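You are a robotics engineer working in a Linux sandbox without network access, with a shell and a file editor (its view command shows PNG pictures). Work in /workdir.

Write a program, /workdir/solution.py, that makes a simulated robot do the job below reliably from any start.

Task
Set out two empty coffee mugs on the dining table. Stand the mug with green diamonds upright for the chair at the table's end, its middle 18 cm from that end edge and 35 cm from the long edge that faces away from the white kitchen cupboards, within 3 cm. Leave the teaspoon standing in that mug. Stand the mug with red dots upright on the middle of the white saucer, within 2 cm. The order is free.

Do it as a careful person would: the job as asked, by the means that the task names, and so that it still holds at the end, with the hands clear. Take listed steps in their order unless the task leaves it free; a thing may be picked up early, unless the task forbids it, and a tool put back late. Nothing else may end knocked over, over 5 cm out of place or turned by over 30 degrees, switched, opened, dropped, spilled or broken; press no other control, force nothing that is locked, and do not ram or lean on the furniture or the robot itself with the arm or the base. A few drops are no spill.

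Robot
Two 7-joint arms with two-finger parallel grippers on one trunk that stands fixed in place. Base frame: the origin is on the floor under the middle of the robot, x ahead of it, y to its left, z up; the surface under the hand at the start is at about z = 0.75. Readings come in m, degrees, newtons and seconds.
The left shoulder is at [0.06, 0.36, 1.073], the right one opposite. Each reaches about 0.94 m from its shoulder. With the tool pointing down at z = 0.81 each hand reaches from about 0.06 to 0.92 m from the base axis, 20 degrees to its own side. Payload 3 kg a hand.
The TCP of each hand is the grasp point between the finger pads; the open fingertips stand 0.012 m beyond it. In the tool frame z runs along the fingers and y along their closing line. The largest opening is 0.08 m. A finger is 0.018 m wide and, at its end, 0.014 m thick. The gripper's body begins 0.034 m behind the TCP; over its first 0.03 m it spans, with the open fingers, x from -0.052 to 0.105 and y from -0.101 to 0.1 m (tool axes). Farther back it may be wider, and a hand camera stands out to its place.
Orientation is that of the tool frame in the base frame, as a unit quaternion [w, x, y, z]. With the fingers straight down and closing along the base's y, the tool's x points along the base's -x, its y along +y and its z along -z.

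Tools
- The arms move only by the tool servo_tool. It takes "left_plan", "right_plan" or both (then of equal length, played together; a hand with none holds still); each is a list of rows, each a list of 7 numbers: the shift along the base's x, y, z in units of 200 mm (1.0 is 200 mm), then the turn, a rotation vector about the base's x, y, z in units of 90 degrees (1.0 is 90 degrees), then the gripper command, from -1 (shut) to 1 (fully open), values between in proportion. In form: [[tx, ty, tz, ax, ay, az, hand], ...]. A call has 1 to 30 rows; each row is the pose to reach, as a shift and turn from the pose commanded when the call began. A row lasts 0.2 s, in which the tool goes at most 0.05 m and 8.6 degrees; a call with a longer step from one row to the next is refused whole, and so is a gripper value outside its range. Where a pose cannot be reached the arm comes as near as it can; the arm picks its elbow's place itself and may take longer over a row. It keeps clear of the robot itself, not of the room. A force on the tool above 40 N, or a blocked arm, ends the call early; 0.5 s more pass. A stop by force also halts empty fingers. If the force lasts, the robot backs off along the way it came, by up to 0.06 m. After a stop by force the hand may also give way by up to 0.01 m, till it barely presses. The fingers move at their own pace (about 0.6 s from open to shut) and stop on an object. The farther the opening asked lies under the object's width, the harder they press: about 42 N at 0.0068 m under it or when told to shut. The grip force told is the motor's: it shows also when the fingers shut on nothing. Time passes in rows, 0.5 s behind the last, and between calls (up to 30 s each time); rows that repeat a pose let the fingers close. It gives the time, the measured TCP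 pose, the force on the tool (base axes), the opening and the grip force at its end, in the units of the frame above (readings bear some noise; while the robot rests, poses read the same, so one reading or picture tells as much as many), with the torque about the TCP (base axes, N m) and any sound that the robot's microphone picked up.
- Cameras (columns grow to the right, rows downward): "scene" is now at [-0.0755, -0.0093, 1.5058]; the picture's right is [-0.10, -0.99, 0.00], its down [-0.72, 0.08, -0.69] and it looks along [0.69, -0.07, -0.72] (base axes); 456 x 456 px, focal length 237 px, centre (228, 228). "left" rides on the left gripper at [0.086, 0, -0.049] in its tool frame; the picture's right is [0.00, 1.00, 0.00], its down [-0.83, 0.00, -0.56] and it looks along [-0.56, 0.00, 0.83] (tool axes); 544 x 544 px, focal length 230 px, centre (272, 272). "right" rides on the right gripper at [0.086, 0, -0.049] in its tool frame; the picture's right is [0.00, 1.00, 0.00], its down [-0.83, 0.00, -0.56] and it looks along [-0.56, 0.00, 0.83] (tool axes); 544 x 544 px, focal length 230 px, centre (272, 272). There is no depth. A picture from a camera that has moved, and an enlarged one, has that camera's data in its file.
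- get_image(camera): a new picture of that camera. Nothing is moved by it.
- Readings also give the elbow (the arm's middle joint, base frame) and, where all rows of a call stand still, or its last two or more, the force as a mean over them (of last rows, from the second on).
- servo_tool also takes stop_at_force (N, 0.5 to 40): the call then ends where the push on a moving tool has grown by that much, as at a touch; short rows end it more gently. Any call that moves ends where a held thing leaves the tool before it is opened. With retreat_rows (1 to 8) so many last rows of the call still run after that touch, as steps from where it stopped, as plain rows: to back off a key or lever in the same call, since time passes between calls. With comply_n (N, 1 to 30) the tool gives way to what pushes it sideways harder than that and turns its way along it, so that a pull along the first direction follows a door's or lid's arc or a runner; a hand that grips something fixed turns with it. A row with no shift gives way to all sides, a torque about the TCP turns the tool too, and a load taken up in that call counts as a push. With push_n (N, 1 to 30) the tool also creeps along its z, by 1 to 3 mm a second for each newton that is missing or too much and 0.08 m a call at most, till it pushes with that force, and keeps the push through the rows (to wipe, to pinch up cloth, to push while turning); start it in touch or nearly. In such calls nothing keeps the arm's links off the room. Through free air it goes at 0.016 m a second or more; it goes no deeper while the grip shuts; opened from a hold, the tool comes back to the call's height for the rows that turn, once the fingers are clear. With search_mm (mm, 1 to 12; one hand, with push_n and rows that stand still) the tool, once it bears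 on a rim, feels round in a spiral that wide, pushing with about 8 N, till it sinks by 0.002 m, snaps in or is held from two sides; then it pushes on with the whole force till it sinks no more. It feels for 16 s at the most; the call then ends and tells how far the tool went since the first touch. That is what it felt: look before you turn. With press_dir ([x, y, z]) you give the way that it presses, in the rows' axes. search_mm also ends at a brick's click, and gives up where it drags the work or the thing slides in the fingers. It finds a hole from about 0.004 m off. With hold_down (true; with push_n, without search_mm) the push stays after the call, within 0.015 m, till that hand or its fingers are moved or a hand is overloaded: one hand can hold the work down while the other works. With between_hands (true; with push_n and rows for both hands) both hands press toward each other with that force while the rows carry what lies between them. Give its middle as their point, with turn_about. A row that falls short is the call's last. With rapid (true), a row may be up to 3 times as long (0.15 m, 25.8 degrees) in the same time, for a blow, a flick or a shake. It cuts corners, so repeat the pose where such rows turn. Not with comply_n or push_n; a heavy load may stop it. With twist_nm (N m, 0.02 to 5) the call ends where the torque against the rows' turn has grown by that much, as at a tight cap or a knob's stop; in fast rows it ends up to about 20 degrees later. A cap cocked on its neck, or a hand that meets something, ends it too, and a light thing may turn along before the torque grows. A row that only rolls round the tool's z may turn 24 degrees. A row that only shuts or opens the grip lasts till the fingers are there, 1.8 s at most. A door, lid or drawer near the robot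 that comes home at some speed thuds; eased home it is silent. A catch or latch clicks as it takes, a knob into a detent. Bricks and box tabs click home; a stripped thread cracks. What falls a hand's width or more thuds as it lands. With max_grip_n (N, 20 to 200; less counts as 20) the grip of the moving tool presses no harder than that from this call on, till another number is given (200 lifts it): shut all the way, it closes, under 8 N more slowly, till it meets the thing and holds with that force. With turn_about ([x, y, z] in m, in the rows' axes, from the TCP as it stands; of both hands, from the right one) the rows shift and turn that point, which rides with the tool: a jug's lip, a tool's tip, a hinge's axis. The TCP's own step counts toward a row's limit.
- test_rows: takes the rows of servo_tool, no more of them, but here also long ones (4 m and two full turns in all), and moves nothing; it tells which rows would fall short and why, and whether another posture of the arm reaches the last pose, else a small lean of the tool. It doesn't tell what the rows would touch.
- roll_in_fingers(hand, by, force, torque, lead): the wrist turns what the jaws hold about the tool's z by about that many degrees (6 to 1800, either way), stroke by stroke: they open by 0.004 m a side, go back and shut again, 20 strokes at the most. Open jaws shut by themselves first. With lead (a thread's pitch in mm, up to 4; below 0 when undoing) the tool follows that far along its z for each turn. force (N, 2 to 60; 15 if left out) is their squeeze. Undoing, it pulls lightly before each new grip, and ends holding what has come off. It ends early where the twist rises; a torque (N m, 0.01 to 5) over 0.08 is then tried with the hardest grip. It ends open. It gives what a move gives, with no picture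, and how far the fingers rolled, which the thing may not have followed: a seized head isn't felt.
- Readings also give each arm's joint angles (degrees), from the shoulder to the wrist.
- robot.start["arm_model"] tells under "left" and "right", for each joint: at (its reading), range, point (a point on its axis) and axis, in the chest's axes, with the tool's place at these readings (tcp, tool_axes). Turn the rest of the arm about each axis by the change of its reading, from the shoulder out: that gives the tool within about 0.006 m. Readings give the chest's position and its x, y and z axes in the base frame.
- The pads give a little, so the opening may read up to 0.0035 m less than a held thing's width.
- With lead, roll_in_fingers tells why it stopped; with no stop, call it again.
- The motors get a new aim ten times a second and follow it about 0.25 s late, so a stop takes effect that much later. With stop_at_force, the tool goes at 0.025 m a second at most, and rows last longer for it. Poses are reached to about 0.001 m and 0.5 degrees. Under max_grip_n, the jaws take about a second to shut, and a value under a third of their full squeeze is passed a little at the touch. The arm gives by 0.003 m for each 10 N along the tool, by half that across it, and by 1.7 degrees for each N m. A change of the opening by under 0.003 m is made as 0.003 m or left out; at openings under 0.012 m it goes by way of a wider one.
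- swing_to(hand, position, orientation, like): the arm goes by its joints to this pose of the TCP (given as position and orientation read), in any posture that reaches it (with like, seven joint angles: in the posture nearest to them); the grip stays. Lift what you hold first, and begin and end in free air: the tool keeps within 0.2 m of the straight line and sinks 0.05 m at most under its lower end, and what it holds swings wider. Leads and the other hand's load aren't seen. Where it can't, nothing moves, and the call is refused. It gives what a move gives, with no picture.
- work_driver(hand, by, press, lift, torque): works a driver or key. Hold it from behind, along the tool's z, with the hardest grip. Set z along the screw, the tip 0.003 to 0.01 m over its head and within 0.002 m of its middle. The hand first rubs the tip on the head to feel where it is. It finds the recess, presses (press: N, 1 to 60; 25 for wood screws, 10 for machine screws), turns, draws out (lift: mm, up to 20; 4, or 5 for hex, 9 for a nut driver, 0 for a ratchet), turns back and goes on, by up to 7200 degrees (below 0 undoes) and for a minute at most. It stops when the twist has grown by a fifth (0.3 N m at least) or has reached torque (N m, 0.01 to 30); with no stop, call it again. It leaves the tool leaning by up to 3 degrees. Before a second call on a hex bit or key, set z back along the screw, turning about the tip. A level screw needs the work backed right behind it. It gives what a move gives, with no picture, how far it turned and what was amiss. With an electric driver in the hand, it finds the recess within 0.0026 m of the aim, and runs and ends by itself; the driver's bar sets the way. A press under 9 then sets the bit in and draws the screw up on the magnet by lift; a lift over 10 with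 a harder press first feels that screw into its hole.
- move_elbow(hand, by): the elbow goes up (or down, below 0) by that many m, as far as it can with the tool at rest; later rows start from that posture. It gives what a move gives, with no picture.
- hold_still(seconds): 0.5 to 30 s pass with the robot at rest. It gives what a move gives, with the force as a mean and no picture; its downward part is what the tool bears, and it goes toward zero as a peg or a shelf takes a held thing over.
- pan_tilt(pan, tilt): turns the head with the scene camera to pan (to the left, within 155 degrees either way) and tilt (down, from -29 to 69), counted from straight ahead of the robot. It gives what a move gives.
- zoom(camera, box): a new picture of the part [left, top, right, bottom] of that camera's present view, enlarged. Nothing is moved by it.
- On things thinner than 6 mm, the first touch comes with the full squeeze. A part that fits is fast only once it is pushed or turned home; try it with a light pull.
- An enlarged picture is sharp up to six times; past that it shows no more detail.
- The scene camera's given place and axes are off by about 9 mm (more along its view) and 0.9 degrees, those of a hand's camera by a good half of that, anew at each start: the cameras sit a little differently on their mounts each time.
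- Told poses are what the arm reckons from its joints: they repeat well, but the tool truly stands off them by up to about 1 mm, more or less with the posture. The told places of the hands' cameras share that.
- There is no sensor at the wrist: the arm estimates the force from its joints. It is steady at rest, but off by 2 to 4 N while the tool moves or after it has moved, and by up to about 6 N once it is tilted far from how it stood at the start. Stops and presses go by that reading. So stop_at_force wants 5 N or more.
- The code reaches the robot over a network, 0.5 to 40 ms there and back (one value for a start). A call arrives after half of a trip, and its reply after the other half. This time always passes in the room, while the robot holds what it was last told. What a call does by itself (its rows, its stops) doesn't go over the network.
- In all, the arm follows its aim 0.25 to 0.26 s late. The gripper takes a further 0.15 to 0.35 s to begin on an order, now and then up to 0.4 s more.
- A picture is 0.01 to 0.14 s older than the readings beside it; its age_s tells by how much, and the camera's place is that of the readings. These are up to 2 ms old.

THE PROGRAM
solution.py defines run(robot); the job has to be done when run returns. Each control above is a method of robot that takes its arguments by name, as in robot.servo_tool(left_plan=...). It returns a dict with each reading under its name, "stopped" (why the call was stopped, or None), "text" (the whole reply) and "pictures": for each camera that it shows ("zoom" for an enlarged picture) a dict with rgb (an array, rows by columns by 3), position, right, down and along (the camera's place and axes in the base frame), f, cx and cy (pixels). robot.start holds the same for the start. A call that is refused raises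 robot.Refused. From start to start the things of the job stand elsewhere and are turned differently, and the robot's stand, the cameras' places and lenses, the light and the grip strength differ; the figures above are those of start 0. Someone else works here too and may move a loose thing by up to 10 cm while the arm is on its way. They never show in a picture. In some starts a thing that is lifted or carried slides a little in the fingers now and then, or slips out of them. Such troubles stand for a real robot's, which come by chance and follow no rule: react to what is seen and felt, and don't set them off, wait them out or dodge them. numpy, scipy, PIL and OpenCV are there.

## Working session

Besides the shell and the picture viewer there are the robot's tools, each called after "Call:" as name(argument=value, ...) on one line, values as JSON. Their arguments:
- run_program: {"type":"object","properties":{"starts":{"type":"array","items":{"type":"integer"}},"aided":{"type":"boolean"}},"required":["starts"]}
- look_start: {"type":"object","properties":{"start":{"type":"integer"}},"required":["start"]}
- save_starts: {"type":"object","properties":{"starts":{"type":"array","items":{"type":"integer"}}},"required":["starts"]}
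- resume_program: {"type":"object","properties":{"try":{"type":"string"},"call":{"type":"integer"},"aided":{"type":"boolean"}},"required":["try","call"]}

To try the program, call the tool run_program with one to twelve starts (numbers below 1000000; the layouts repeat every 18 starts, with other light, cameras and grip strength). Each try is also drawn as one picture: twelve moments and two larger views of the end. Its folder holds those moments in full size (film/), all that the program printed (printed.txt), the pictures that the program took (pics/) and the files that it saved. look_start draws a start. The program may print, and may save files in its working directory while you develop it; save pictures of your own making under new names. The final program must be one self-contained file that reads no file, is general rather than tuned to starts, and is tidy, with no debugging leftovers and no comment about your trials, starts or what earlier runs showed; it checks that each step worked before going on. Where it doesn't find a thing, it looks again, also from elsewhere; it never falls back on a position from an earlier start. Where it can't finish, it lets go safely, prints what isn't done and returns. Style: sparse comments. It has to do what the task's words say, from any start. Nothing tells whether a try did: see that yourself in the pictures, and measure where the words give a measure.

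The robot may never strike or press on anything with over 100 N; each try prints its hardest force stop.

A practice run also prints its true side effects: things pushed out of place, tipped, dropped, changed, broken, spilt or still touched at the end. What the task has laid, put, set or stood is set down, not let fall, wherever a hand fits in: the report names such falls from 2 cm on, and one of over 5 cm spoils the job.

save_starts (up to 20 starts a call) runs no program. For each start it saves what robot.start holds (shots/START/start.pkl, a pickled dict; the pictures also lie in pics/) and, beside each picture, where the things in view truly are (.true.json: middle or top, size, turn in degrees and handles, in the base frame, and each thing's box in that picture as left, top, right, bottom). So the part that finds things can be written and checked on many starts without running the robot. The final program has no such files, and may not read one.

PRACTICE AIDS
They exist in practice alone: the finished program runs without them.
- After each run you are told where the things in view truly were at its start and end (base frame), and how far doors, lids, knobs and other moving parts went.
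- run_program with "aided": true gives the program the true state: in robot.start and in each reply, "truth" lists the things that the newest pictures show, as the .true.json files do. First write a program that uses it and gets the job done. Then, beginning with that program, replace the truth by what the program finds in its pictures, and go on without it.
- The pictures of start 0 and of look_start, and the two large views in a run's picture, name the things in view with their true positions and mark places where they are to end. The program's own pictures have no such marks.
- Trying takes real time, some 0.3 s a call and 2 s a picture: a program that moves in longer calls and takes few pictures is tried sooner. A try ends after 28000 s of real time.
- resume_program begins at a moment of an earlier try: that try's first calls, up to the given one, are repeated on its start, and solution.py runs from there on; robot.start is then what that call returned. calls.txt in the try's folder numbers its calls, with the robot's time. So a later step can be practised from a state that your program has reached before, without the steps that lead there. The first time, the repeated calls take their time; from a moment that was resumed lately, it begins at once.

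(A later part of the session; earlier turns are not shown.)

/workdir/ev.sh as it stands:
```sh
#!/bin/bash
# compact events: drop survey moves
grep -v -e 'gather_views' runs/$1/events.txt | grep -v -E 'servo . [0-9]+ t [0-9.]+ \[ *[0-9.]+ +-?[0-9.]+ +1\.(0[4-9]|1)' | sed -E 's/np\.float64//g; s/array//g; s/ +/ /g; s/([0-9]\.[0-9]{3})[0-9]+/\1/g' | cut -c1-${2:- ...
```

```bash
cd /workdir && cat src/b_see.py
```

```text
# ---------------------------------------------------------------- seeing

@dataclass
class Mug:
    xy: np.ndarray
    handle: float
    foot: float = 0.0

    @property
    def middle(self):
        return self.xy + OFF_CENTRE * heading(self.handle)[:2]

    def points(self):
        wall = [MUG_R * heading(a) + raised(z)
                for a in range(0, 360, 12) for z in np.linspace(0, MUG_H, 10)]
        ear = [r * heading(self.handle) + raised(z)
               for r in np.linspace(0, HANDLE_R, 9) for z in np.linspace(0.02, 0.075, 7)]
        return point(self.xy, self.foot) + np.array(wall + ear)


def saucer_points(xy):
    return point(xy) + np.array([r * heading(a) + raised(SAUCER_H * r / SAUCER_R)
                                 for r in np.linspace(0.01, SAUCER_R, 7) for a in range(0, 360, 6)])


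@dataclass
class Spoon:
    xy: np.ndarray
    yaw: float

    def points(self, margin=0.0):
        return point(self.xy) + spoon_outline(margin) @ frame(self.yaw).T


def spoon_outline(margin, scale=1.0):
    """Points along both sides of the spoon, in its own frame."""
    along = np.r_[np.linspace(-0.066, 0.02, 18), np.linspace(0.027, 0.068, 12)]
    half = np.interp(along, SPOON[:, 0], SPOON[:, 1]) * scale + margin
    height = np.interp(along, SPOON[:, 0], SPOON[:, 2])
    return np.vstack([np.c_[along, half, height], np.c_[along, -half, height]])


class View:
    """A hand camera's picture, with the colour measures that tell things from wood."""

    def __init__(self, picture, pose, opening, mount):
        self.told = (np.array(picture["position"]),
                     np.stack([picture["right"], picture["down"], picture["along"]], 1))
        self.focal, self.centre = picture["f"], np.array([picture["cx"], picture["cy"]])
        self.pose, self.opening = pose, opening
        self.rgb = cv2.GaussianBlur(picture["rgb"].astype(np.float32), (0, 0), 0.7) + 3
        red, green, blue = np.moveaxis(self.rgb, 2, 0)
        self.blueness, self.greenness = blue / red, green / red
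        self.light = np.log(red + green + blue)
        tint = green / (red + blue)
        tint /= np.median(tint)
        self.red = (tint < 0.8) & (self.greenness < 0.7)
        self.green = (tint > 1.13) & (self.greenness > 0.85)
        self.china = np.maximum(np.clip((self.blueness - 0.5) / 0.25, 0, 1), self.red | self.green)
        self.remount(mount)

    def remount(self, mount):
        position, axes = self.told
        self.position = position + axes @ mount[:3]
        self.axes = axes @ Rotation.from_rotvec(mount[3:]).as_matrix()
        finger = np.vstack([lattice([-0.011, 0.011], [-0.002, 0.017], [-0.006, 0.014]),
                            lattice([-0.013, 0.013], [-0.002, 0.032], [-0.036])])
        finger[:, 1] += self.opening / 2
        palm = lattice([-0.022, 0.022], [-0.1, 0.1], [-0.06, -0.032])
        self.hidden = np.zeros(self.light.shape, bool)
        for part in (finger, finger * [1, -1, 1], palm):
            self.hide(placed(part, self.pose))
        return self

    def silhouette(self, points):
        hull = cv2.convexHull(self.project(points).astype(np.int32))
        return cv2.fillConvexPoly(np.zeros(self.light.shape, np.uint8), hull, 1) > 0

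    def hide(self, points):
        self.hidden |= self.silhouette(points)
        return self

    def project(self, points):
        local = (points - self.position) @ self.axes
        return self.focal * local[..., :2] / np.maximum(local[..., 2:], 1e-3) + self.centre

    def sample(self, image, points):
        """The image's values at these points; NaN out of view and behind the hand."""
        column, row = np.moveaxis(self.project(points) - 0.5, -1, 0)
        return ndimage.map_coordinates(np.where(self.hidden, np.nan, image), [row, column],
                                       order=1, cval=np.nan)

    def plan_view(self, image, xs, ys, height, outside=0.0):
        """The image as it falls on a level grid."""
        basis = np.array([[0, xs[1] - xs[0], xs[0]], [ys[1] - ys[0], 0, ys[0]],
                          [0, 0, TABLE_Z + height]])
        basis[:, 2] -= self.position
        lens = np.array([[self.focal, 0, self.centre[0] - 0.5],
                         [0, self.focal, self.centre[1] - 0.5], [0, 0, 1]])
        mapping = lens @ self.axes.T @ basis
        plan = cv2.warpPerspective(np.where(self.hidden, outside, image).astype(np.float32), mapping,
                                   (len(ys), len(xs)), borderValue=outside,
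                                   flags=cv2.INTER_LINEAR | cv2.WARP_INVERSE_MAP)
        depth = (mapping[2, 0] * np.arange(len(ys)) + mapping[2, 1] * np.arange(len(xs))[:, None]
                 + mapping[2, 2])
        return np.where(depth > 0.02, plan, outside)

    def wood(self):
        """Pixels that show bare wood or its wide, even sheen, with not even a glass in front."""
        blueness = cv2.GaussianBlur(self.blueness, (0, 0), 0.8)
        woody = (self.greenness > 0.5) & (self.greenness < 0.85)
        ahead = lattice(np.linspace(0.5, 0.95, 30), np.linspace(-0.3, 0.4, 40), [TABLE_Z])
        usual = np.nanpercentile(self.sample(np.where(woody, blueness, 1.0), ahead), 15)
        slope = np.hypot(*np.gradient(cv2.GaussianBlur(self.blueness, (0, 0), 1.3)))
        wide = ndimage.distance_transform_edt(woody & (blueness < 0.55) & (slope < 0.006)) > 30
        sheen = wide.any() & (ndimage.distance_transform_edt(~wide) < 30)
        return sheen | woody & (blueness < min(usual, 0.28) + 0.055)

    def oddness(self, depth):
        """How much each pixel stands out from its surroundings, as mirror-like steel does."""
        size = int(0.03 * self.focal / depth) * 2 + 1
        around = cv2.medianBlur(np.clip(self.rgb, 0, 255).astype(np.uint8), size) + 1.0
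        light = np.abs(self.light - np.log(around.sum(2))) / 0.45
        tint = (self.blueness - around[..., 2] / around[..., 0]) / 0.25
        return np.clip(np.maximum(light, tint), 0, 1)


def mean_seen(values, least=0.3):
    """Mean over the last axis of what is in view; NaN where too little is."""
    seen = np.isfinite(values)
    mean = np.where(seen, values, 0).sum(-1) / np.maximum(seen.sum(-1), 1)
    return np.where(seen.mean(-1) >= least, mean, np.nan)


def over_views(scores):
    """Mean over the views; of many, only the four best count, since a thing may be hidden."""
    best = -np.sort(-np.stack(scores, -1), -1)[..., :4]
    return np.nansum(best, -1) / np.maximum(np.isfinite(best).sum(-1), min(len(scores), 2))


def climb(score, guess, stages):
    """Coarse-to-fine grid search; a stage is (reach, step) with one value for each unknown."""
    best, value = np.array(guess, float), 0.0
    for stage, (reach, step) in enumerate(stages):
        trials = best + lattice(*[np.arange(-r, r + s / 2, s) for r, s in zip(reach, step)])
        values = score(trials, stage)
        best, value = trials[np.argmax(values)], float(values.max())
    return best, value


def peaks(score, xs, ys, count, apart):
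    score = score.copy()
    for _ in range(count):
        i, j = np.unravel_index(np.argmax(score), score.shape)
        if score[i, j] <= 0:
            return
        yield (i, j), np.array([xs[i], ys[j]])
        score[np.hypot(xs[:, None] - xs[i], ys - ys[j]) < apart] = 0


def camera_mount(views):
    """Shift and turn of a hand camera on its mount, from where the open finger pads show."""
    brightest = np.max([v.rgb.max(2) / np.median(v.rgb[:300].max(2)) for v in views], 0)
    dark = cv2.morphologyEx((brightest < 0.55).astype(np.uint8), cv2.MORPH_OPEN, np.ones((5, 5)))
    _, _, stats, middles = cv2.connectedComponentsWithStats(dark)
    middles = middles[(stats[:, 4] > 1000) & (stats[:, 4] < 4500)] + 0.5
    view = views[0].remount(np.zeros(6))
    pads = placed(np.array([[-0.0005, -0.045, 0.0035], [-0.0005, 0.045, 0.0035]]), view.pose)
    gaps = np.linalg.norm(view.project(pads)[:, None] - middles, axis=2)
    if not len(middles) or gaps.min(1).max() > 60:
        return None
    seen = middles[gaps.argmin(1)]
    spread = np.array([0.003, 0.003, 0.005, 0.007, 0.007, 0.007])

    def misfit(x):
        return np.r_[2 * (view.remount(x * spread).project(pads) - seen).ravel(), x]
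    return least_squares(misfit, np.zeros(6)).x * spread


SCORES = {}
GRID_X, GRID_Y = np.arange(0.25, 1.15, 0.005), np.arange(-0.6, 0.65, 0.005)
LEVELS = np.arange(0.005, 0.33, 0.01)


def standing_space(views):
    """Voxels [x, y, level] through which no view sees wood and that stand on the table."""
    woods = [v.wood() for v in views]
    solid = np.stack([
        np.max([v.plan_view(w, GRID_X, GRID_Y, z) for v, w in zip(views, woods)], 0) < 0.7
        for z in LEVELS], -1)
    solid = ndimage.binary_opening(solid, np.ones((2, 2, 1)))
    rooted = np.cumprod(solid, 2).astype(bool)
    return solid & ndimage.binary_dilation(rooted, np.ones((5, 5, 1)))


def disc(radius, hole=0.0):
    span = np.arange(-int(radius / 0.005), int(radius / 0.005) + 1) * 0.005
    distances = np.hypot(span[:, None], span)
    return (distances <= radius) & (distances >= hole)


def ring_mean(plan, inner, outer):
    ring = disc(outer, inner)
    return cv2.filter2D(plan.astype(float), -1, ring / ring.sum())


def cells_near(points, reach):
    cells = lattice(GRID_X, GRID_Y)
    gaps = cKDTree(points[:, :2]).query(cells, distance_upper_bound=reach)[0]
    return np.isfinite(gaps).reshape(len(GRID_X), -1)


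def find_clutter(views, space, known):
    """Points that fill whatever else stands on the table. Wide pale things are flat ones."""
    height = (space * (LEVELS + 0.005)).max(2)
    pale = np.min([v.plan_view(v.china, GRID_X, GRID_Y, 0.02, 1.0) for v in views], 0) > 0.5
    flat = ndimage.binary_opening(ndimage.binary_fill_holes(pale), np.ones((23, 23)))
    flat = ndimage.binary_dilation(flat, disc(0.011))
    patches, count = ndimage.label(flat)
    height[flat & (ndimage.median(height, patches, np.arange(count + 1))[patches] < 0.13)] = 0.025
    height[cells_near(known, 0.012) & ~flat] = 0
    height[cells_near(known, 0.006)] = 0
    height = ndimage.grey_opening(height, footprint=disc(0.018))
    solid = (height > 0.022)[..., None] & (LEVELS + 0.004 < height[..., None])
    skin = np.argwhere(solid & ~ndimage.binary_erosion(solid, np.ones((3, 3, 3))))
    return np.c_[GRID_X[skin[:, 0]], GRID_Y[skin[:, 1]], TABLE_Z + LEVELS[skin[:, 2]] + 0.005]


def step_across(view, image, inner, outer):
    return view.sample(image, inner) - view.sample(image, outer)


RING_STAGES = [((0.016, 0.016), (0.002, 0.002)), ((0.003, 0.003), (0.0005, 0.0005))]


def fit_saucer(views, guess):
    ring = heading(np.arange(0.0, 360, 6))

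    def score(trials, stage):
        gap = (0.005, 0.003)[stage]
        middle = np.c_[trials, np.full(len(trials), TABLE_Z + SAUCER_H)][:, None]
        return over_views([mean_seen(step_across(
            v, v.china, middle + (SAUCER_R - gap) * ring, middle + (SAUCER_R + gap) * ring))
            for v in views])
    return climb(score, guess, RING_STAGES)


def find_saucer(views):
    china = np.min([v.plan_view(v.china, GRID_X, GRID_Y, SAUCER_H, 1.0) for v in views], 0)
    score = ring_mean(china, 0.045, 0.064) - ring_mean(china, 0.076, 0.09)
    fits = [fit_saucer(views, xy) for _, xy in peaks(score, GRID_X, GRID_Y, 3, 0.05)]
    xy, support = max(fits, key=lambda fit: fit[1], default=(None, 0))
    return xy if support > 0.45 else None


def fit_mug(views, guess, foot=0.0):
    """Fits rim and flanks of an upright mug; gives its axis and how well the edges agree."""
    ring = heading(np.arange(0.0, 360, 7.5))
    top = raised(MUG_H - 0.001)

    def score(trials, stage):
        base = np.c_[trials, np.full(len(trials), TABLE_Z + foot)][:, None]
        scores = []
        for v in views:
            away = point(guess, foot) + top - v.position
            gap = max((0.003, 0.0012)[stage], 1.5 * np.linalg.norm(away) / v.focal)
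            bearing = np.degrees(np.arctan2(away[1], away[0]))
            graze = np.degrees(np.arccos(min(MUG_R / np.hypot(*away[:2]), 1.0)))
            far = ring[ring @ heading(bearing) >= -np.cos(np.radians(graze)) - 1e-6]
            flanks = heading(bearing + 180 + np.repeat([-graze, graze], 6))
            rise = np.tile(np.linspace(0.3, 0.9, 6), 2)[:, None] * top
            out = np.vstack([far, flanks])
            edge = base + MUG_R * out + np.vstack([np.tile(top, (len(far), 1)), rise])
            outline = step_across(v, v.china, edge - gap * out, edge + gap * out)
            lip = base + top + (MUG_R - MUG_WALL + 0.001) * ring
            hollow = np.clip(step_across(v, v.light, lip + gap * ring, lip - gap * ring), -0.3, 0.3)
            scores.append(0.65 * mean_seen(outline) + 0.35 * mean_seen(hollow) / 0.3)
        return over_views(scores)
    return climb(score, guess, RING_STAGES)


def pattern_share(views, xys, colour):
    """How much of the wall of a mug at each of these places shows the colour, china else."""
    band = lattice(np.arange(0.0, 360, 10), np.linspace(0.02, 0.06, 5))
    out = heading(band[:, 0])
    wall = np.c_[xys, np.full(len(xys), TABLE_Z)][:, None] + MUG_R * out + band[:, 1:] * raised(1)
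    tints, chinas = [], []
    for v in views:
        sight = v.position - wall
        facing = (sight * out).sum(2) > 0.25 * np.linalg.norm(sight, axis=2)
        tints.append(np.where(facing, v.sample(getattr(v, colour), wall), np.nan))
        chinas.append(np.where(facing, v.sample(v.china, wall), np.nan))
    tint, china = (np.nan_to_num(mean_seen(np.hstack(s), 0.02)) for s in (tints, chinas))
    return np.clip(np.minimum(tint / 0.04, (0.7 - tint) / 0.2), 0, 1) * china ** 2


def handle_bearing(views, xy, foot):
    """The bearing at which a thin loop of china stands out from the mug."""
    bearings = np.arange(0.0, 360, 4)
    loop = np.array([[0.052, 0.071], [0.06, 0.069], [0.066, 0.062], [0.068, 0.052], [0.065, 0.04]])
    ear = point(xy, foot) + heading(bearings)[:, None] * loop[:, :1] + loop[:, 1:] * raised(1)
    scores = []
    for v in views:
        size = int(0.009 * v.focal / np.linalg.norm(point(xy, MUG_H) - v.position)) * 2 + 1
        pale, bright = (cv2.morphologyEx(image, cv2.MORPH_TOPHAT, np.ones((size, size)))
                        for image in (v.china, v.light))
        thin = pale + 2 * np.minimum(bright / 0.4, 1) * v.china
        scores.append(mean_seen(v.sample(cv2.dilate(thin, np.ones((3, 3))), ear)))
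    return bearings[np.argmax(ndimage.gaussian_filter1d(over_views(scores), 1, mode="wrap"))]


def find_mug(views, space, saucer, colour):
    body = space[..., 3:8].mean(2)
    score = np.maximum(ring_mean(body, 0.0, 0.036) - 0.65, 0) * (2 - ring_mean(body, 0.048, 0.065))
    i, j = np.nonzero(score)
    score[i, j] *= pattern_share(views, np.c_[GRID_X[i], GRID_Y[j]], colour)
    best, most = None, 0.0
    for guess in [saucer] + [xy for _, xy in peaks(score, GRID_X, GRID_Y, 7, 0.02)]:
        foot = SAUCER_FLOOR if distance(guess, saucer) < SAUCER_R - 0.02 else 0.0
        xy, support = fit_mug(views, guess, foot)
        share = pattern_share(views, xy[None], colour)[0]
        if support > 0.3 and share > 0.3 and support * share > most:
            best, most = (xy, foot), support * share
    return best and Mug(best[0], handle_bearing(views, *best), best[1])


def fit_spoon(view, guess):
    """Fits a lying spoon: its outline has to stand out, and the table round it must not."""
    depth = np.linalg.norm(point(guess.xy) - view.position)
    oddness, gap = view.oddness(depth), 0.002 + 1.5 * depth / view.focal
    ends = np.array([[0.07 + gap, 0, 0.009]] * 4 + [[-0.069 - gap, 0, 0.002]] * 3)
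    inside = np.vstack([spoon_outline(0, 0.3), spoon_outline(0, 0.85)])
    outside = np.vstack([spoon_outline(gap), ends])

    def score(trials, stage):
        origins = np.c_[trials[:, :2], np.full(len(trials), TABLE_Z)][:, None]
        axes = frame(trials[:, 2]).transpose(0, 2, 1)

        def mean(shape):
            values, bowl = view.sample(oddness, origins + shape @ axes), shape[:, 0] > NECK
            return (mean_seen(values[:, bowl], 0.6) + mean_seen(values[:, ~bowl], 0.3)) / 2
        return np.nan_to_num(mean(inside) - mean(outside))
    best, support = climb(score, [*guess.xy, guess.yaw], [
        ((0.012, 0.012, 9), (0.002, 0.002, 3)), ((0.002, 0.002, 2.25), (0.0005, 0.0005, 0.75))])
    return Spoon(best[:2], best[2]), support


def spoon_guesses(views, table):
    """Places where something thin and spoon-shaped stands out from the table in most views."""
    cell = 0.002
    xs, ys = np.arange(0.28, 1.0, cell), np.arange(-0.55, 0.5, cell)
    plans = [v.plan_view(v.oddness(v.position[2] - TABLE_Z), xs, ys, 0.008, np.nan) for v in views]
    odd = np.nan_to_num(mean_seen(np.stack(plans, -1), 1.5 / len(views)))
    busy = np.maximum(odd, np.min([v.plan_view(v.china, xs, ys, 0.008, 1.0) for v in views], 0))

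    def response(image, shape, yaw):
        kernel = np.zeros((91, 91), np.float32)
        np.add.at(kernel, tuple(np.rint((shape @ frame(yaw).T)[:, :2] / cell + 45).astype(int).T), 1)
        return np.maximum(cv2.filter2D(image.astype(np.float32), -1, kernel / len(shape)), 0)
    core, around = np.vstack([spoon_outline(0, 0), spoon_outline(0, 0.6)]), spoon_outline(0.011)
    bowl, yaws = core[:, 0] > NECK, np.arange(0.0, 360, 6)
    scores = np.array([np.sqrt(response(odd, core[bowl], a) * response(odd, core[~bowl], a))
                       - response(busy, around, a) for a in yaws])
    on_table = table.inset(lattice(xs, ys)).reshape(odd.shape) > 0
    return [Spoon(xy, yaws[scores[:, i, j].argmax()])
            for (i, j), xy in peaks(scores.max(0) * on_table, xs, ys, 4, 0.04)]


def find_spoon(views, table):
    """The lying spoon that three views agree on and that is not the edge of something pale."""
    best, most = None, 0.4
    for guess in spoon_guesses(views, table):
        fits = []
        for v in views:
            spoon, support = fit_spoon(v, guess)
            pale = mean_seen(v.sample(v.china, spoon.points(0.012)).reshape(2, -1))
            fits.append((spoon, support * (1 - np.nan_to_num(pale).max())))
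        spoons, supports = zip(*sorted(fits, key=lambda fit: fit[1])[-3:])
        if np.mean(supports) > most:
            best = Spoon(np.median([s.xy for s in spoons], 0), np.median([s.yaw for s in spoons]))
            most = np.mean(supports)
    SCORES['lying'] = most
    return best


def standing_spoon(mug, leans, along):
    """Points along spoons in the mug; a lean is the bearing on the rim and the tip's offset."""
    tip = point(mug.xy, mug.foot + MUG_FLOOR) + np.c_[leans[:, 1:], np.zeros(len(leans))]
    rim = point(mug.xy, mug.foot + MUG_H) + (MUG_R - MUG_WALL - 0.002) * heading(leans[:, 0])
    ways = (rim - tip) / np.linalg.norm(rim - tip, axis=1, keepdims=True)
    return tip[:, None] + along[:, None] * ways[:, None]


def ridge(view, image, lines):
    """By how much the image along each line differs from both sides in the same sense."""
    across = np.cross(lines[:, -1] - lines[:, 0], lines[:, 0] - view.position)[:, None]
    across *= 0.006 / np.linalg.norm(across, axis=2, keepdims=True)
    left, right = (step_across(view, image, lines, lines + side) for side in (across, -across))
    return np.maximum(np.minimum(left, right), np.minimum(-left, -right))


def find_standing_spoon(views, mug):
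    """Points along the steel handle that rises out of the mug, if enough views show one."""
    offsets = np.arange(-0.024, 0.025, 0.008)
    leans = lattice(np.arange(0.0, 360, 3), offsets, offsets)
    leans = leans[np.hypot(leans[:, 1], leans[:, 2]) < 0.026]
    scores = [np.zeros(len(leans))] * 3
    for v in views:
        xy, support = fit_mug([v], mug.xy, mug.foot)
        if support > 0.3:
            seen = replace(mug, xy=xy)
            mouth = point(xy, mug.foot + MUG_H) + (MUG_R - MUG_WALL) * heading(np.arange(0.0, 360, 10))
            wall = np.where(v.silhouette(seen.points()) & ~v.silhouette(mouth), np.nan, 0)
            lines = standing_spoon(seen, leans, np.linspace(0.045, 0.132, 20))
            steel = np.clip(np.maximum(ridge(v, v.light + wall, lines) / 0.25,
                                       ridge(v, v.blueness + wall, lines) / 0.15), 0, 1)
            scores.append(np.nansum(steel, 1) / (np.isfinite(steel).sum(1) + 4))
    score = np.sort(scores, 0)[-2 - len(views) // 4:].mean(0)
    SCORES['standing'] = score.max()
    if score.max() < 0.36:
        return None
    return standing_spoon(mug, leans[[score.argmax()]], np.linspace(0, 0.145, 30))[0]


@dataclass
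class Hold:
    """A pinch of the spoon: where along it, and how far the fingers lean away from the camera.

    The camera is on the bowl's side unless flipped. Jaws that come down askew swing the spoon round.
    """
    along: float
    pitch: float
    flip: bool = False
    skew: float = 0.0

    @property
    def opening(self):
        return 0.028 if self.along < NECK else 0.052 + abs(self.skew) / 6000

    def pose(self, spoon):
        """The tool's pose with its fingertips on the table."""
        lean = np.radians(abs(self.pitch))
        height = 0.012 * np.cos(lean) + 0.009 * np.sin(lean)
        return np.array([*point(spoon.xy, height) + self.along * heading(spoon.yaw),
                         spoon.yaw + (0 if self.flip else 180) + self.skew, self.pitch, 0])

    def shape(self, points):
        """Points of the held spoon's frame in the tool's."""
        return in_tool(point((0, 0)) + points, replace(self, skew=0.0).pose(Spoon(np.zeros(2), 0.0)))


def fit_hold(view, guess):
    """Measures from its outline how the spoon sits in the fingers."""
    colours = np.log(np.moveaxis(view.rgb, 2, 0))
    inner, outer = spoon_outline(-0.0008), spoon_outline(0.0008)
    bowl = inner[:, 0] > NECK
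    tip = np.array([[0.069, 0, 0.009]] * 3), np.array([[0.0715, 0, 0.009]] * 3)
    rims = np.stack([np.vstack([inner[bowl], tip[0]]), np.vstack([outer[bowl], tip[1]])])

    def score(trials, stage):
        points = np.array([Hold(a, p).shape(rims) + [0, side, 0] for a, p, side in trials])
        seen = np.array([view.sample(c, placed(points, view.pose)) for c in colours])
        contrast = np.clip(np.abs(seen[:, :, 0] - seen[:, :, 1]).mean(0) / 0.35, 0, 1)
        drift = np.abs(trials[:, 0] - guess.along) * 3 + np.abs(trials[:, 1] - guess.pitch) * 0.002
        return np.nan_to_num(mean_seen(contrast, 0.7)) - drift
    best, support = climb(score, [guess.along, guess.pitch, 0], [
        ((0.015, 30, 0.003), (0.0015, 2.5, 0.001)), ((0.001, 2, 0.0005), (0.0005, 1, 0.0005))])
    return Hold(*best[:2]), support


@dataclass
class Table:
    """The near long edge and the end edge, each as its offset along its inward normal."""
    yaw: float
    side: float
    end: float

    def inset(self, xy):
        local = np.asarray(xy)[..., :2] @ frame(self.yaw)[:2, :2]
        return np.minimum(local[..., 0] - self.side, local[..., 1] - self.end)

    def spot(self, from_side, from_end):
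        return frame(self.yaw)[:2, :2] @ [self.side + from_side, self.end + from_end]


def edge_strength(views, lines, normal):
    """The colour step across each line that three views agree on at the table's height."""
    strengths = []
    for v in views:
        inner, outer = lines + 0.005 * normal, lines - 0.005 * normal
        steps = [mean_seen(np.clip(step_across(v, image, inner, outer) / full, -1, 1), 0.4)
                 for image, full in ((v.blueness, 0.06), (v.greenness, 0.06), (v.light, 0.2))]
        strengths.append(np.nan_to_num(np.linalg.norm(steps, axis=0)))
    return np.sort(strengths, 0)[-3:].prod(0) ** (1 / 3)


def find_table(views, things):
    """Finds the two edges as the strongest straight steps beyond the things on the table."""
    def strongest(yaws, axis, offsets, span):
        found = []
        for yaw in yaws:
            normal, along = frame(yaw).T[[axis, 1 - axis]]
            lines = offsets[:, None, None] * normal + span[:, None] * along + raised(TABLE_Z)
            strength = ndimage.gaussian_filter1d(edge_strength(views, lines, normal), 1)
            found.append((strength.max(), yaw, offsets[strength.argmax()]))
        return max(found)
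    low = np.min(things, 0)
    side_strength, yaw, side = strongest(np.arange(-12, 12.1, 0.5), 0,
                                         np.arange(0.2, low[0], 0.002), np.linspace(-0.2, 0.4, 60))
    end_strength, _, end = strongest([yaw], 1, np.arange(-0.7, low[1] - 0.03, 0.002),
                                     side + np.linspace(0.12, 0.45, 60))
    return Table(yaw, side, end) if min(side_strength, end_strength) > 0.4 else None
```

```bash
cd /workdir && ls runs | tail -20; ./ev.sh 018_start45 190 | head -90
```

```text
015_start27
015_start31
015_start36
015_start39
015_start45
015_start49
015_start58
015_start63
015_start72
015_start81
016_start2
017_start2
018_start36
018_start39
018_start45
018_start49
018_start58
018_start63
018_start72
018_start81
find_saucer ([0.619, 0.092]) 0.1s
find_table Table(yaw=(-0.5), side=(0.456), end=(-0.345)) 1.3s
find_spoon Spoon(xy=([0.817, 0. ]), yaw=(75.75)) 2.4s
SURVEY 6 ['dotted', 'diamond', 'spoon'] lying 0.71 standing None err [133. 219.] [-121. 94.]
plan_mug 0.1 left [ 0.747 0.27 0.82 -8. 0. 0. ] [ 0.614 0.051 0.828 -8. 0. 0. ] lift 0.035 via [0.681 0.16 ] 0.8s
STEP move_dotted
 servo l 10 t 27.7 [ 0.749 0.27 0.921 -8.261 -0.123 -0.106] w 0.036 F [0.6, 0.4, -0.6] j [ 9 34 -2 92 1 54 -2] 
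look 6 left pick
fit_mug (([0.755, 0.307]), 0.825) 0.0s
 servo l 7 t 30.6 [ 0.749 0.271 0.861 -7.681 0. 0. ] w 0.036 F [-1.1, 0.0, 0.5] j [ 9 40 -2 92 2 48 -1] 
look 7 left pick
fit_mug (([0.754, 0.307]), 0.647) 0.0s
 servo l 5 t 32.8 [ 0.749 0.271 0.821 -8.139 -0.114 0.008] w 0.036 F [0.4, -0.8, -0.8] j [ 9 44 -1 92 2 44 -2] 
 servo l 1 t 34.1 [ 0.749 0.271 0.821 -8.261 -0.098 0.237] w 0.004 F [2.3, -0.7, -0.1] j [ 9 44 -2 92 1 44 -2] 
 servo l 3 t 35.2 [ 0.748 0.271 0.835 -7.681 0.091 -0.351] w 0.004 F [2.2, -0.3, -4.5] j [ 8 42 -1 92 2 46 -1] 
 servo l 2 t 36.2 [ 0.749 0.271 0.855 -8.147 0.359 0.204] w 0.004 F [-0.4, 1.0, -4.0] j [ 9 41 -2 92 1 48 -1] 
 servo l 7 t 38.1 [ 0.681 0.161 0.859 -8.024 -0.335 0.138] w 0.004 F [-0.8, -0.2, -3.2] j [ 18 33 0 104 0 42 10] 
 servo l 7 t 40.0 [ 0.614 0.051 0.863 -7.91 0.106 -0.122] w 0.004 F [-0.5, -0.9, -4.3] j [ 27 30 2 108 -1 41 22] 
look 8 left move_mug
fit_saucer (([0.618, 0.091]), 0.989) 0.0s
 servo l 2 t 41.1 [ 0.613 0.05 0.85 -7.91 0.106 -0.122] w 0.004 F [0.1, -1.6, -3.5] j [ 29 32 0 108 0 40 21] 
 servo l 18 t 45.2 [ 0.612 0.05 0.829 -7.909 -0.205 0.359] w 0.004 F [0.2, -0.7, -3.7] j [ 29 34 0 108 -1 38 22] stopped in row 18 (left hand): the force on the tool changed by as much as wa
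 servo l 1 t 46.3 [ 0.612 0.05 0.829 -8.024 -0.204 0.359] w 0.036 F [0.1, -0.9, -1.9] j [ 29 34 0 108 -1 38 22] 
 servo l 7 t 48.3 [ 0.612 0.05 1. -7.909 -0.205 0.359] w 0.036 F [1.4, -0.5, -1.7] j [ 29 18 0 105 -1 57 22] 
find_saucer ([0.619, 0.092]) 0.1s
find_spoon Spoon(xy=([0.817, 0. ]), yaw=(76.5)) 2.2s
SURVEY 6 ['diamond', 'spoon'] lying 0.7 standing None err [ 2. -4.] [-121. 93.]
plan_mug 0.0 right [ 0.679 -0.116 0.82 0. 0. 0. ] [ 0.8 -0.21 0.82 0. 0. 0. ] lift 0.035 via [ 0.739 -0.163] 1.0s
plan_spoon_into inf 0.1s
plan_spoon_aside inf 0.4s
plan_mug 0.0 right [ 0.679 -0.116 0.82 0. 0. 0. ] [ 0.8 -0.21 0.82 0. 0. 0. ] lift 0.035 via [ 0.739 -0.163] 1.0s
plan_spoon_aside inf 0.3s
plan_mug 0.0 right [ 0.679 -0.116 0.82 0. 0. 0. ] [ 0.555 -0.196 0.82 0. 0. 0. ] lift 0.035 via [ 0.617 -0.156] 1.3s
plan_spoon_aside 37.9 right [ 0.808 -0.039 0.764 76.5 -22. 0. ] [ 0.68 -0.04 0.764 180. -22. 0. ] Hold(along=-0.04, pitch=-22, flip=True, skew=0) lift 0.018 via [ 0.745 -0.139] 3.2s
plan_mug 0.1 right [ 0.691 -0.046 0.82 -20. 0. 0. ] [ 0.627 -0.206 0.82 -20. 0. 0. ] lift 0.035 via [ 0.659 -0.126] 1.5s
plan_spoon_aside 15.1 right [ 0.808 -0.039 0.764 76.5 -22. 0. ] [ 0.66 -0.125 0.764 -60. -22. 0. ] Hold(along=-0.04, pitch=-22, flip=True, skew=0) lift 0.043 via [ 0.753 -0.013] 2.7s
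plan_mug 2.4 left [ 0.691 -0.046 0.82 -20. 0. 0. ] [ 0.667 0.294 0.82 -20. 0. 0. ] lift 0.035 via [0.779 0.131] 3.4s
plan_spoon_aside 10.9 right [ 0.808 -0.039 0.765 -103.5 30. 0. ] [ 0.607 -0.201 0.765 80. 30. 0. ] Hold(along=-0.04, pitch=30, flip=False, skew=0) lift 0.018 via [ 0.739 -0.159] 1.6s
STEP move_diamond
 servo l 14 t 97.4 [ 0.691 -0.046 0.92 -19.81 0.206 -0.152] w 0.035 F [1.8, -0.9, -1.1] j [35 46 -4 72 3 62 12] 
look 15 left pick
fit_mug (([ 0.68 , -0.079]), 0.822) 0.0s
 servo l 7 t 100.3 [ 0.691 -0.045 0.862 -20.281 -0.206 0.153] w 0.035 F [-0.7, 0.0, -0.5] j [35 50 -3 73 3 56 11] 
look 16 left pick
fit_mug (([ 0.68 , -0.079]), 0.857) 0.0s
 servo l 5 t 102.5 [ 0.692 -0.045 0.82 -19.81 0.206 -0.152] w 0.035 F [0.2, -0.1, -1.7] j [35 55 -3 72 3 54 11] 
 servo l 1 t 103.6 [ 0.693 -0.045 0.82 -19.697 0.3 -0.285] w 0.004 F [1.5, -0.2, -1.6] j [34 55 -3 72 3 54 11] 
 servo l 4 t 105.0 [ 0.692 -0.045 0.835 -20.149 0.02 0.113] w 0.004 F [1.3, 0.1, -3.8] j [35 53 -3 73 3 54 11] 
 servo l 2 t 105.9 [ 0.692 -0.045 0.856 -20.149 0.02 0.113] w 0.004 F [1.6, 0.3, -3.7] j [35 51 -3 73 3 56 11] 
 servo l 10 t 108.4 [ 0.779 0.13 0.854 -19.811 -0.172 -0.319] w 0.004 F [-0.1, -1.1, -3.7] j [20 52 -4 71 4 57 -4] 
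 servo l 10 t 110.9 [ 0.668 0.295 0.855 -19.923 0.152 0.206] w 0.004 F [1.1, -1.5, -2.9] j [ 12 28 -6 114 4 38 -16] 
 servo l 2 t 112.0 [ 0.667 0.295 0.843 -20.393 -0.544 0.214] w 0.004 F [0.4, 0.1, -3.7] j [ 13 30 -7 114 6 36 -18] 
 servo l 18 t 116.1 [ 0.668 0.295 0.821 -19.923 -0.04 -0.226] w 0.004 F [1.2, 0.6, -1.7] j [ 12 32 -6 113 6 35 -18] stopped in row 18 (left hand): the force on the tool changed by as much as
 servo l 1 t 117.3 [ 0.667 0.294 0.821 -19.923 -0.02 -0.113] w 0.036 F [1.2, 0.6, 0.3] j [ 12 32 -6 113 6 35 -18] 
 servo l 8 t 119.4 [ 0.667 0.294 0.999 -19.923 -0.02 -0.113] w 0.036 F [0.1, -0.5, -1.2] j [ 13 15 -8 110 2 55 -15] 
 elbow r [ 13. -12. -11. 122. -2. 85. 3.] [ -0. -11. 1. 122. 0. 85. 1.] [ 0.499 -0.351 1.12 0.212 14.932 0.143]
find_saucer ([0.62 , 0.092]) 0.1s
find_spoon Spoon(xy=([0.817, 0.003]), yaw=(76.5)) 2.4s
SURVEY 6 ['diamond', 'spoon'] lying 0.68 standing None err [ 2. -3.] [-141. 433.]
plan_mug inf 1.1s
plan_spoon_into inf 0.0s
plan_spoon_aside inf 0.4s
plan_mug inf 1.0s
plan_spoon_aside 11.8 right [ 0.808 -0.036 0.765 -103.5 30. 0. ] [ 0.607 -0.201 0.765 80. 30. 0. ] Hold(along=-0.04, pitch=30, flip=False, skew=0) lift 0.018 via [ 0.739 -0.157] 1.4s
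plan_mug 0.1 left [0.653 0.296 0.82 8. 0. 0. ] [0.65 0.295 0.82 8. 0. 0. ] lift 0.035 via [0.652 0.296] 1.2s
plan_spoon_aside 11.8 right [ 0.808 -0.036 0.765 -103.5 30. 0. ] [ 0.607 -0.201 0.765 80. 30. 0. ] Hold(along=-0.04, pitch=30, flip=False, skew=0) lift 0.018 via [ 0.739 -0.157] 1.4s
plan_mug 0.1 left [ 0.666 0.295 0.82 -12. 0. 0. ] [ 0.563 0.295 0.82 -12. 0. 0. ] lift 0.035 via [0.614 0.295] 1.2s
plan_spoon_aside 11.8 right [ 0.808 -0.036 0.765 -103.5 30. 0. ] [ 0.607 -0.201 0.765 80. 30. 0. ] Hold(along=-0.04, pitch=30, flip=False, skew=0) lift 0.018 via [ 0.739 -0.157] 1.4s
plan_mug 0.1 left [0.653 0.296 0.82 8. 0. 0. ] [0.65 0.395 0.82 8. 0. 0. ] lift 0.035 via [0.652 0.346] 1.0s
plan_spoon_aside 11.8 right [ 0.808 -0.036 0.765 -103.5 30. 0. ] [ 0.607 -0.201 0.765 80. 30. 0. ] Hold(along=-0.04, pitch=30, flip=False, skew=0) lift 0.018 via [ 0.739 -0.157] 1.4s
STEP lay_spoon_aside
 servo r 18 t 162.7 [ 0.808 -0.036 0.866 -103.548 30.175 -0.289] w 0.027 F [1.6, -0.4, -0.1] j [ 19 57 1 66 35 45 101] 
look 23 right pick
fit_spoon (Spoon(xy=([0.819, 0.003]), yaw=(76.5)), 0.671) 0.0s
 servo r 8 t 166.8 [ 0.808 -0.036 0.795 -103.548 30.175 -0.289] w 0.027 F [3.6, 1.4, -1.7] j [19 65 2 62 36 42 98] 
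look 24 right pick
fit_spoon (Spoon(xy=([0.819, 0.003]), yaw=(76.5)), 0.646) 0.0s
 servo r 6 t 169.6 [ 0.81 -0.036 0.777 -103.463 29.838 0.366] w 0.027 F [2.2, 0.7, 0.1] j [19 68 2 60 36 41 98] 
 servo r 8 t 171.7 [ 0.81 -0.036 0.765 -103.476 29.691 -0.211] w 0.027 F [2.6, -1.1, -0.3] j [19 70 2 58 35 42 98] 
 servo r 1 t 172.8 [ 0.81 -0.036 0.766 -103.476 29.691 -0.211] w 0.007 F [2.8, -1.0, -0.6] j [19 70 2 58 35 42 98] 
 servo r 3 t 173.9 [ 0.809 -0.036 0.78 -103.499 30.149 0.15 ] w 0.007 F [3.5, 0.5, -2.8] j [19 67 3 60 36 41 98] 
 servo r 1 t 174.7 [ 0.81 -0.036 0.783 -103.499 30.149 0.15 ] w 0.007 F [2.2, 0.5, -2.7] j [19 67 2 60 36 41 98] 
 servo r 16 t 177.8 [ 0.757 -0.124 0.783 -37.547 29.865 0.007] w 0.007 F [2.6, 1.2, -1.2] j [10 80 7 31 16 89 47] 
 servo r 13 t 180.9 [ 0.81 -0.036 0.78 -103.371 30.112 0.018] w 0.007 F [1.3, 0.7, -0.7] j [18 67 3 60 35 41 98] 
 servo r 13 t 184.2 [ 0.811 -0.036 0.765 -103.371 30.112 0.018] w 0.007 F [3.3, 1.4, -0.2] j [18 70 3 58 34 41 98] stopped in row 13 (right hand): the force on the tool changed by as much as
 servo r 1 t 185.3 [ 0.809 -0.036 0.765 -103.371 30.112 0.018] w 0.028 F [2.1, 0.6, -1.1] j [18 69 4 58 35 41 98] 
SETBACK the right hand fell short of its goal
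 elbow l [ 18. -12. -13. 122. -2. 85. 6.] [ 5. -11. -1. 122. 0. 85. 4.] [ 0.498 0.331 1.121 0.212 15.06 0.144]
 servo r 10 t 191.5 [ 0.81 -0.037 1. -103.352 30.025 -0.051] w 0.028 F [3.4, 0.5, -2.3] j [ 19 47 0 64 31 56 108] 
find_saucer ([0.62 , 0.092]) 0.1s
```

```bash
cd /workdir && ./ev.sh 018_start45 170 | grep -v -e servo -e look -e fit_ -e elbow | sed -n 38,75p; cat runs/018_start45/printed.txt | head -30; ls runs/018_start45 runs/018_start45/film
```

```text
find_saucer ([0.62 , 0.092]) 0.1s
find_spoon Spoon(xy=([0.817, 0.002]), yaw=(75.75)) 2.5s
SURVEY 6 ['diamond', 'spoon'] lying 0.7 standing None err [ 2. -4.] [-142. 433.]
plan_mug inf 1.1s
plan_spoon_into inf 0.0s
plan_spoon_aside inf 0.4s
plan_mug inf 1.1s
plan_spoon_aside 13.2 right [ 0.807 -0.037 0.764 75.75 -22. 0. ] [ 0.66 -0.165 0.764 -60. -22. 0. ] Hold(along=-0.04, pitch=-22, flip=True, skew=0) lift 0.018 via [ 0.744
plan_mug 0.1 left [0.653 0.296 0.82 8. 0. 0. ] [0.65 0.295 0.82 8. 0. 0. ] lift 0.035 via [0.651 0.296] 1.0s
plan_spoon_aside 13.2 right [ 0.807 -0.037 0.764 75.75 -22. 0. ] [ 0.66 -0.165 0.764 -60. -22. 0. ] Hold(along=-0.04, pitch=-22, flip=True, skew=0) lift 0.018 via [ 0.744
plan_mug 0.1 left [ 0.666 0.295 0.82 -12. 0. 0. ] [ 0.563 0.295 0.82 -12. 0. 0. ] lift 0.035 via [0.614 0.295] 1.0s
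plan_spoon_aside 13.2 right [ 0.807 -0.037 0.764 75.75 -22. 0. ] [ 0.66 -0.165 0.764 -60. -22. 0. ] Hold(along=-0.04, pitch=-22, flip=True, skew=0) lift 0.018 via [ 0.744
plan_mug 0.1 left [0.653 0.296 0.82 8. 0. 0. ] [0.65 0.395 0.82 8. 0. 0. ] lift 0.035 via [0.651 0.346] 0.9s
plan_spoon_aside 13.2 right [ 0.807 -0.037 0.764 75.75 -22. 0. ] [ 0.66 -0.165 0.764 -60. -22. 0. ] Hold(along=-0.04, pitch=-22, flip=True, skew=0) lift 0.018 via [ 0.744
STEP lay_spoon_aside
find_saucer ([0.619, 0.092]) 0.1s
find_spoon Spoon(xy=([ 0.681, -0.201]), yaw=(302.25)) 2.6s
SURVEY 6 ['diamond', 'spoon'] lying 0.69 standing None err [ 2. -4.] [-142. 433.]
plan_mug inf 1.0s
plan_spoon_into 2.1 right [ 0.666 -0.178 0.765 122.25 30. 0. ] [ 0.8 -0.146 0.856 100. -46. 0. ] Hold(along=-0.027, pitch=30, flip=False, skew=0.0) 0.6s
plan_spoon_aside 1.9 left [ 0.659 -0.167 0.764 -57.75 -12. 0. ] [ 0.66 -0.125 0.764 -60. -12. 0. ] Hold(along=-0.04, pitch=-12, flip=True, skew=0) lift 0.018 via [ 0.66 -
plan_mug inf 1.2s
plan_spoon_aside 0.3 right [ 0.706 -0.241 0.762 -57.75 0. 0. ] [ 0.703 -0.201 0.762 -60. 0. 0. ] Hold(along=0.047, pitch=0, flip=True, skew=0) lift 0.018 via [ 0.705 -0.2
plan_mug 0.1 left [0.653 0.296 0.82 8. 0. 0. ] [0.65 0.295 0.82 8. 0. 0. ] lift 0.035 via [0.651 0.296] 1.0s
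plan_spoon_aside 0.3 right [ 0.706 -0.241 0.762 -57.75 0. 0. ] [ 0.703 -0.201 0.762 -60. 0. 0. ] Hold(along=0.047, pitch=0, flip=True, skew=0) lift 0.018 via [ 0.705 -0.2
plan_mug 0.1 left [ 0.666 0.295 0.82 -12. 0. 0. ] [ 0.563 0.295 0.82 -12. 0. 0. ] lift 0.035 via [0.614 0.295] 1.1s
plan_spoon_aside 0.3 right [ 0.706 -0.241 0.762 -57.75 0. 0. ] [ 0.703 -0.201 0.762 -60. 0. 0. ] Hold(along=0.047, pitch=0, flip=True, skew=0) lift 0.018 via [ 0.705 -0.2
plan_mug 0.1 left [0.653 0.296 0.82 8. 0. 0. ] [0.65 0.395 0.82 8. 0. 0. ] lift 0.035 via [0.651 0.346] 0.9s
plan_spoon_aside 0.3 right [ 0.706 -0.241 0.762 -57.75 0. 0. ] [ 0.703 -0.201 0.762 -60. 0. 0. ] Hold(along=0.047, pitch=0, flip=True, skew=0) lift 0.018 via [ 0.705 -0.2
STEP lay_spoon_aside
find_saucer ([0.62 , 0.092]) 0.1s
find_spoon Spoon(xy=([ 0.679, -0.159]), yaw=(301.5)) 2.7s
SURVEY 6 ['diamond', 'spoon'] lying 0.73 standing None err [ 2. -3.] [-141. 433.]
plan_mug inf 1.0s
plan_spoon_into 0.4 right [ 0.665 -0.136 0.765 121.5 30. 0. ] [ 0.8 -0.146 0.856 100. -46. 0. ] Hold(along=-0.027, pitch=30, flip=False, skew=0.0) 0.5s
plan_spoon_aside 1.2 right [ 0.666 -0.138 0.762 121.5 0. 0. ] [ 0.667 -0.138 0.762 120. 0. 0. ] Hold(along=-0.025, pitch=0, flip=False, skew=0) lift 0.018 via [ 0.667 -0.
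plan_mug inf 1.2s
plan_spoon_aside 0.2 right [ 0.704 -0.2 0.762 121.5 0. 0. ] [ 0.703 -0.201 0.762 120. 0. 0. ] Hold(along=0.047, pitch=0, flip=False, skew=0) lift 0.018 via [ 0.704 -0.2 ]
dotte 0l; diamo 2l; lay_s 12r; Looking again: the right hand fell short of its goal
lay_s 13r; lay_s 0r; lay_s 0r; lay_s 0r; lay_s 0r; lay_s 1r; lay_s 0r; Looking again: the thing has moved
lay_s 1r; Looking again: the thing has moved
lay_s 1r; lay_s 0r; lay_s 0r; lay_s 1r; lay_s 1r; lay_s 1r; lay_s 1r; lay_s 1r; lay_s 1r; lay_s 0r; lay_s 1r; lay_s 1r; lay_s 1r; lay_s 2r; lay_s 1r; lay_s 1r; lay_s 1r; lay_s 2r; lay_s 2r; Not done: the diamond mug at its place; the teaspoon in the diamond mug
runs/018_start45:
calls.txt
events.txt
film
film.png
log.pkl
pics
printed.txt
solution.py

runs/018_start45/film:
00_0s.png
01_36s.png
02_112s.png
03_178s.png
04_259s.png
05_432s.png
06_622s.png
07_994s.png
08_1184s.png
09_1387s.png
10_1721s.png
11_1937s.png
```

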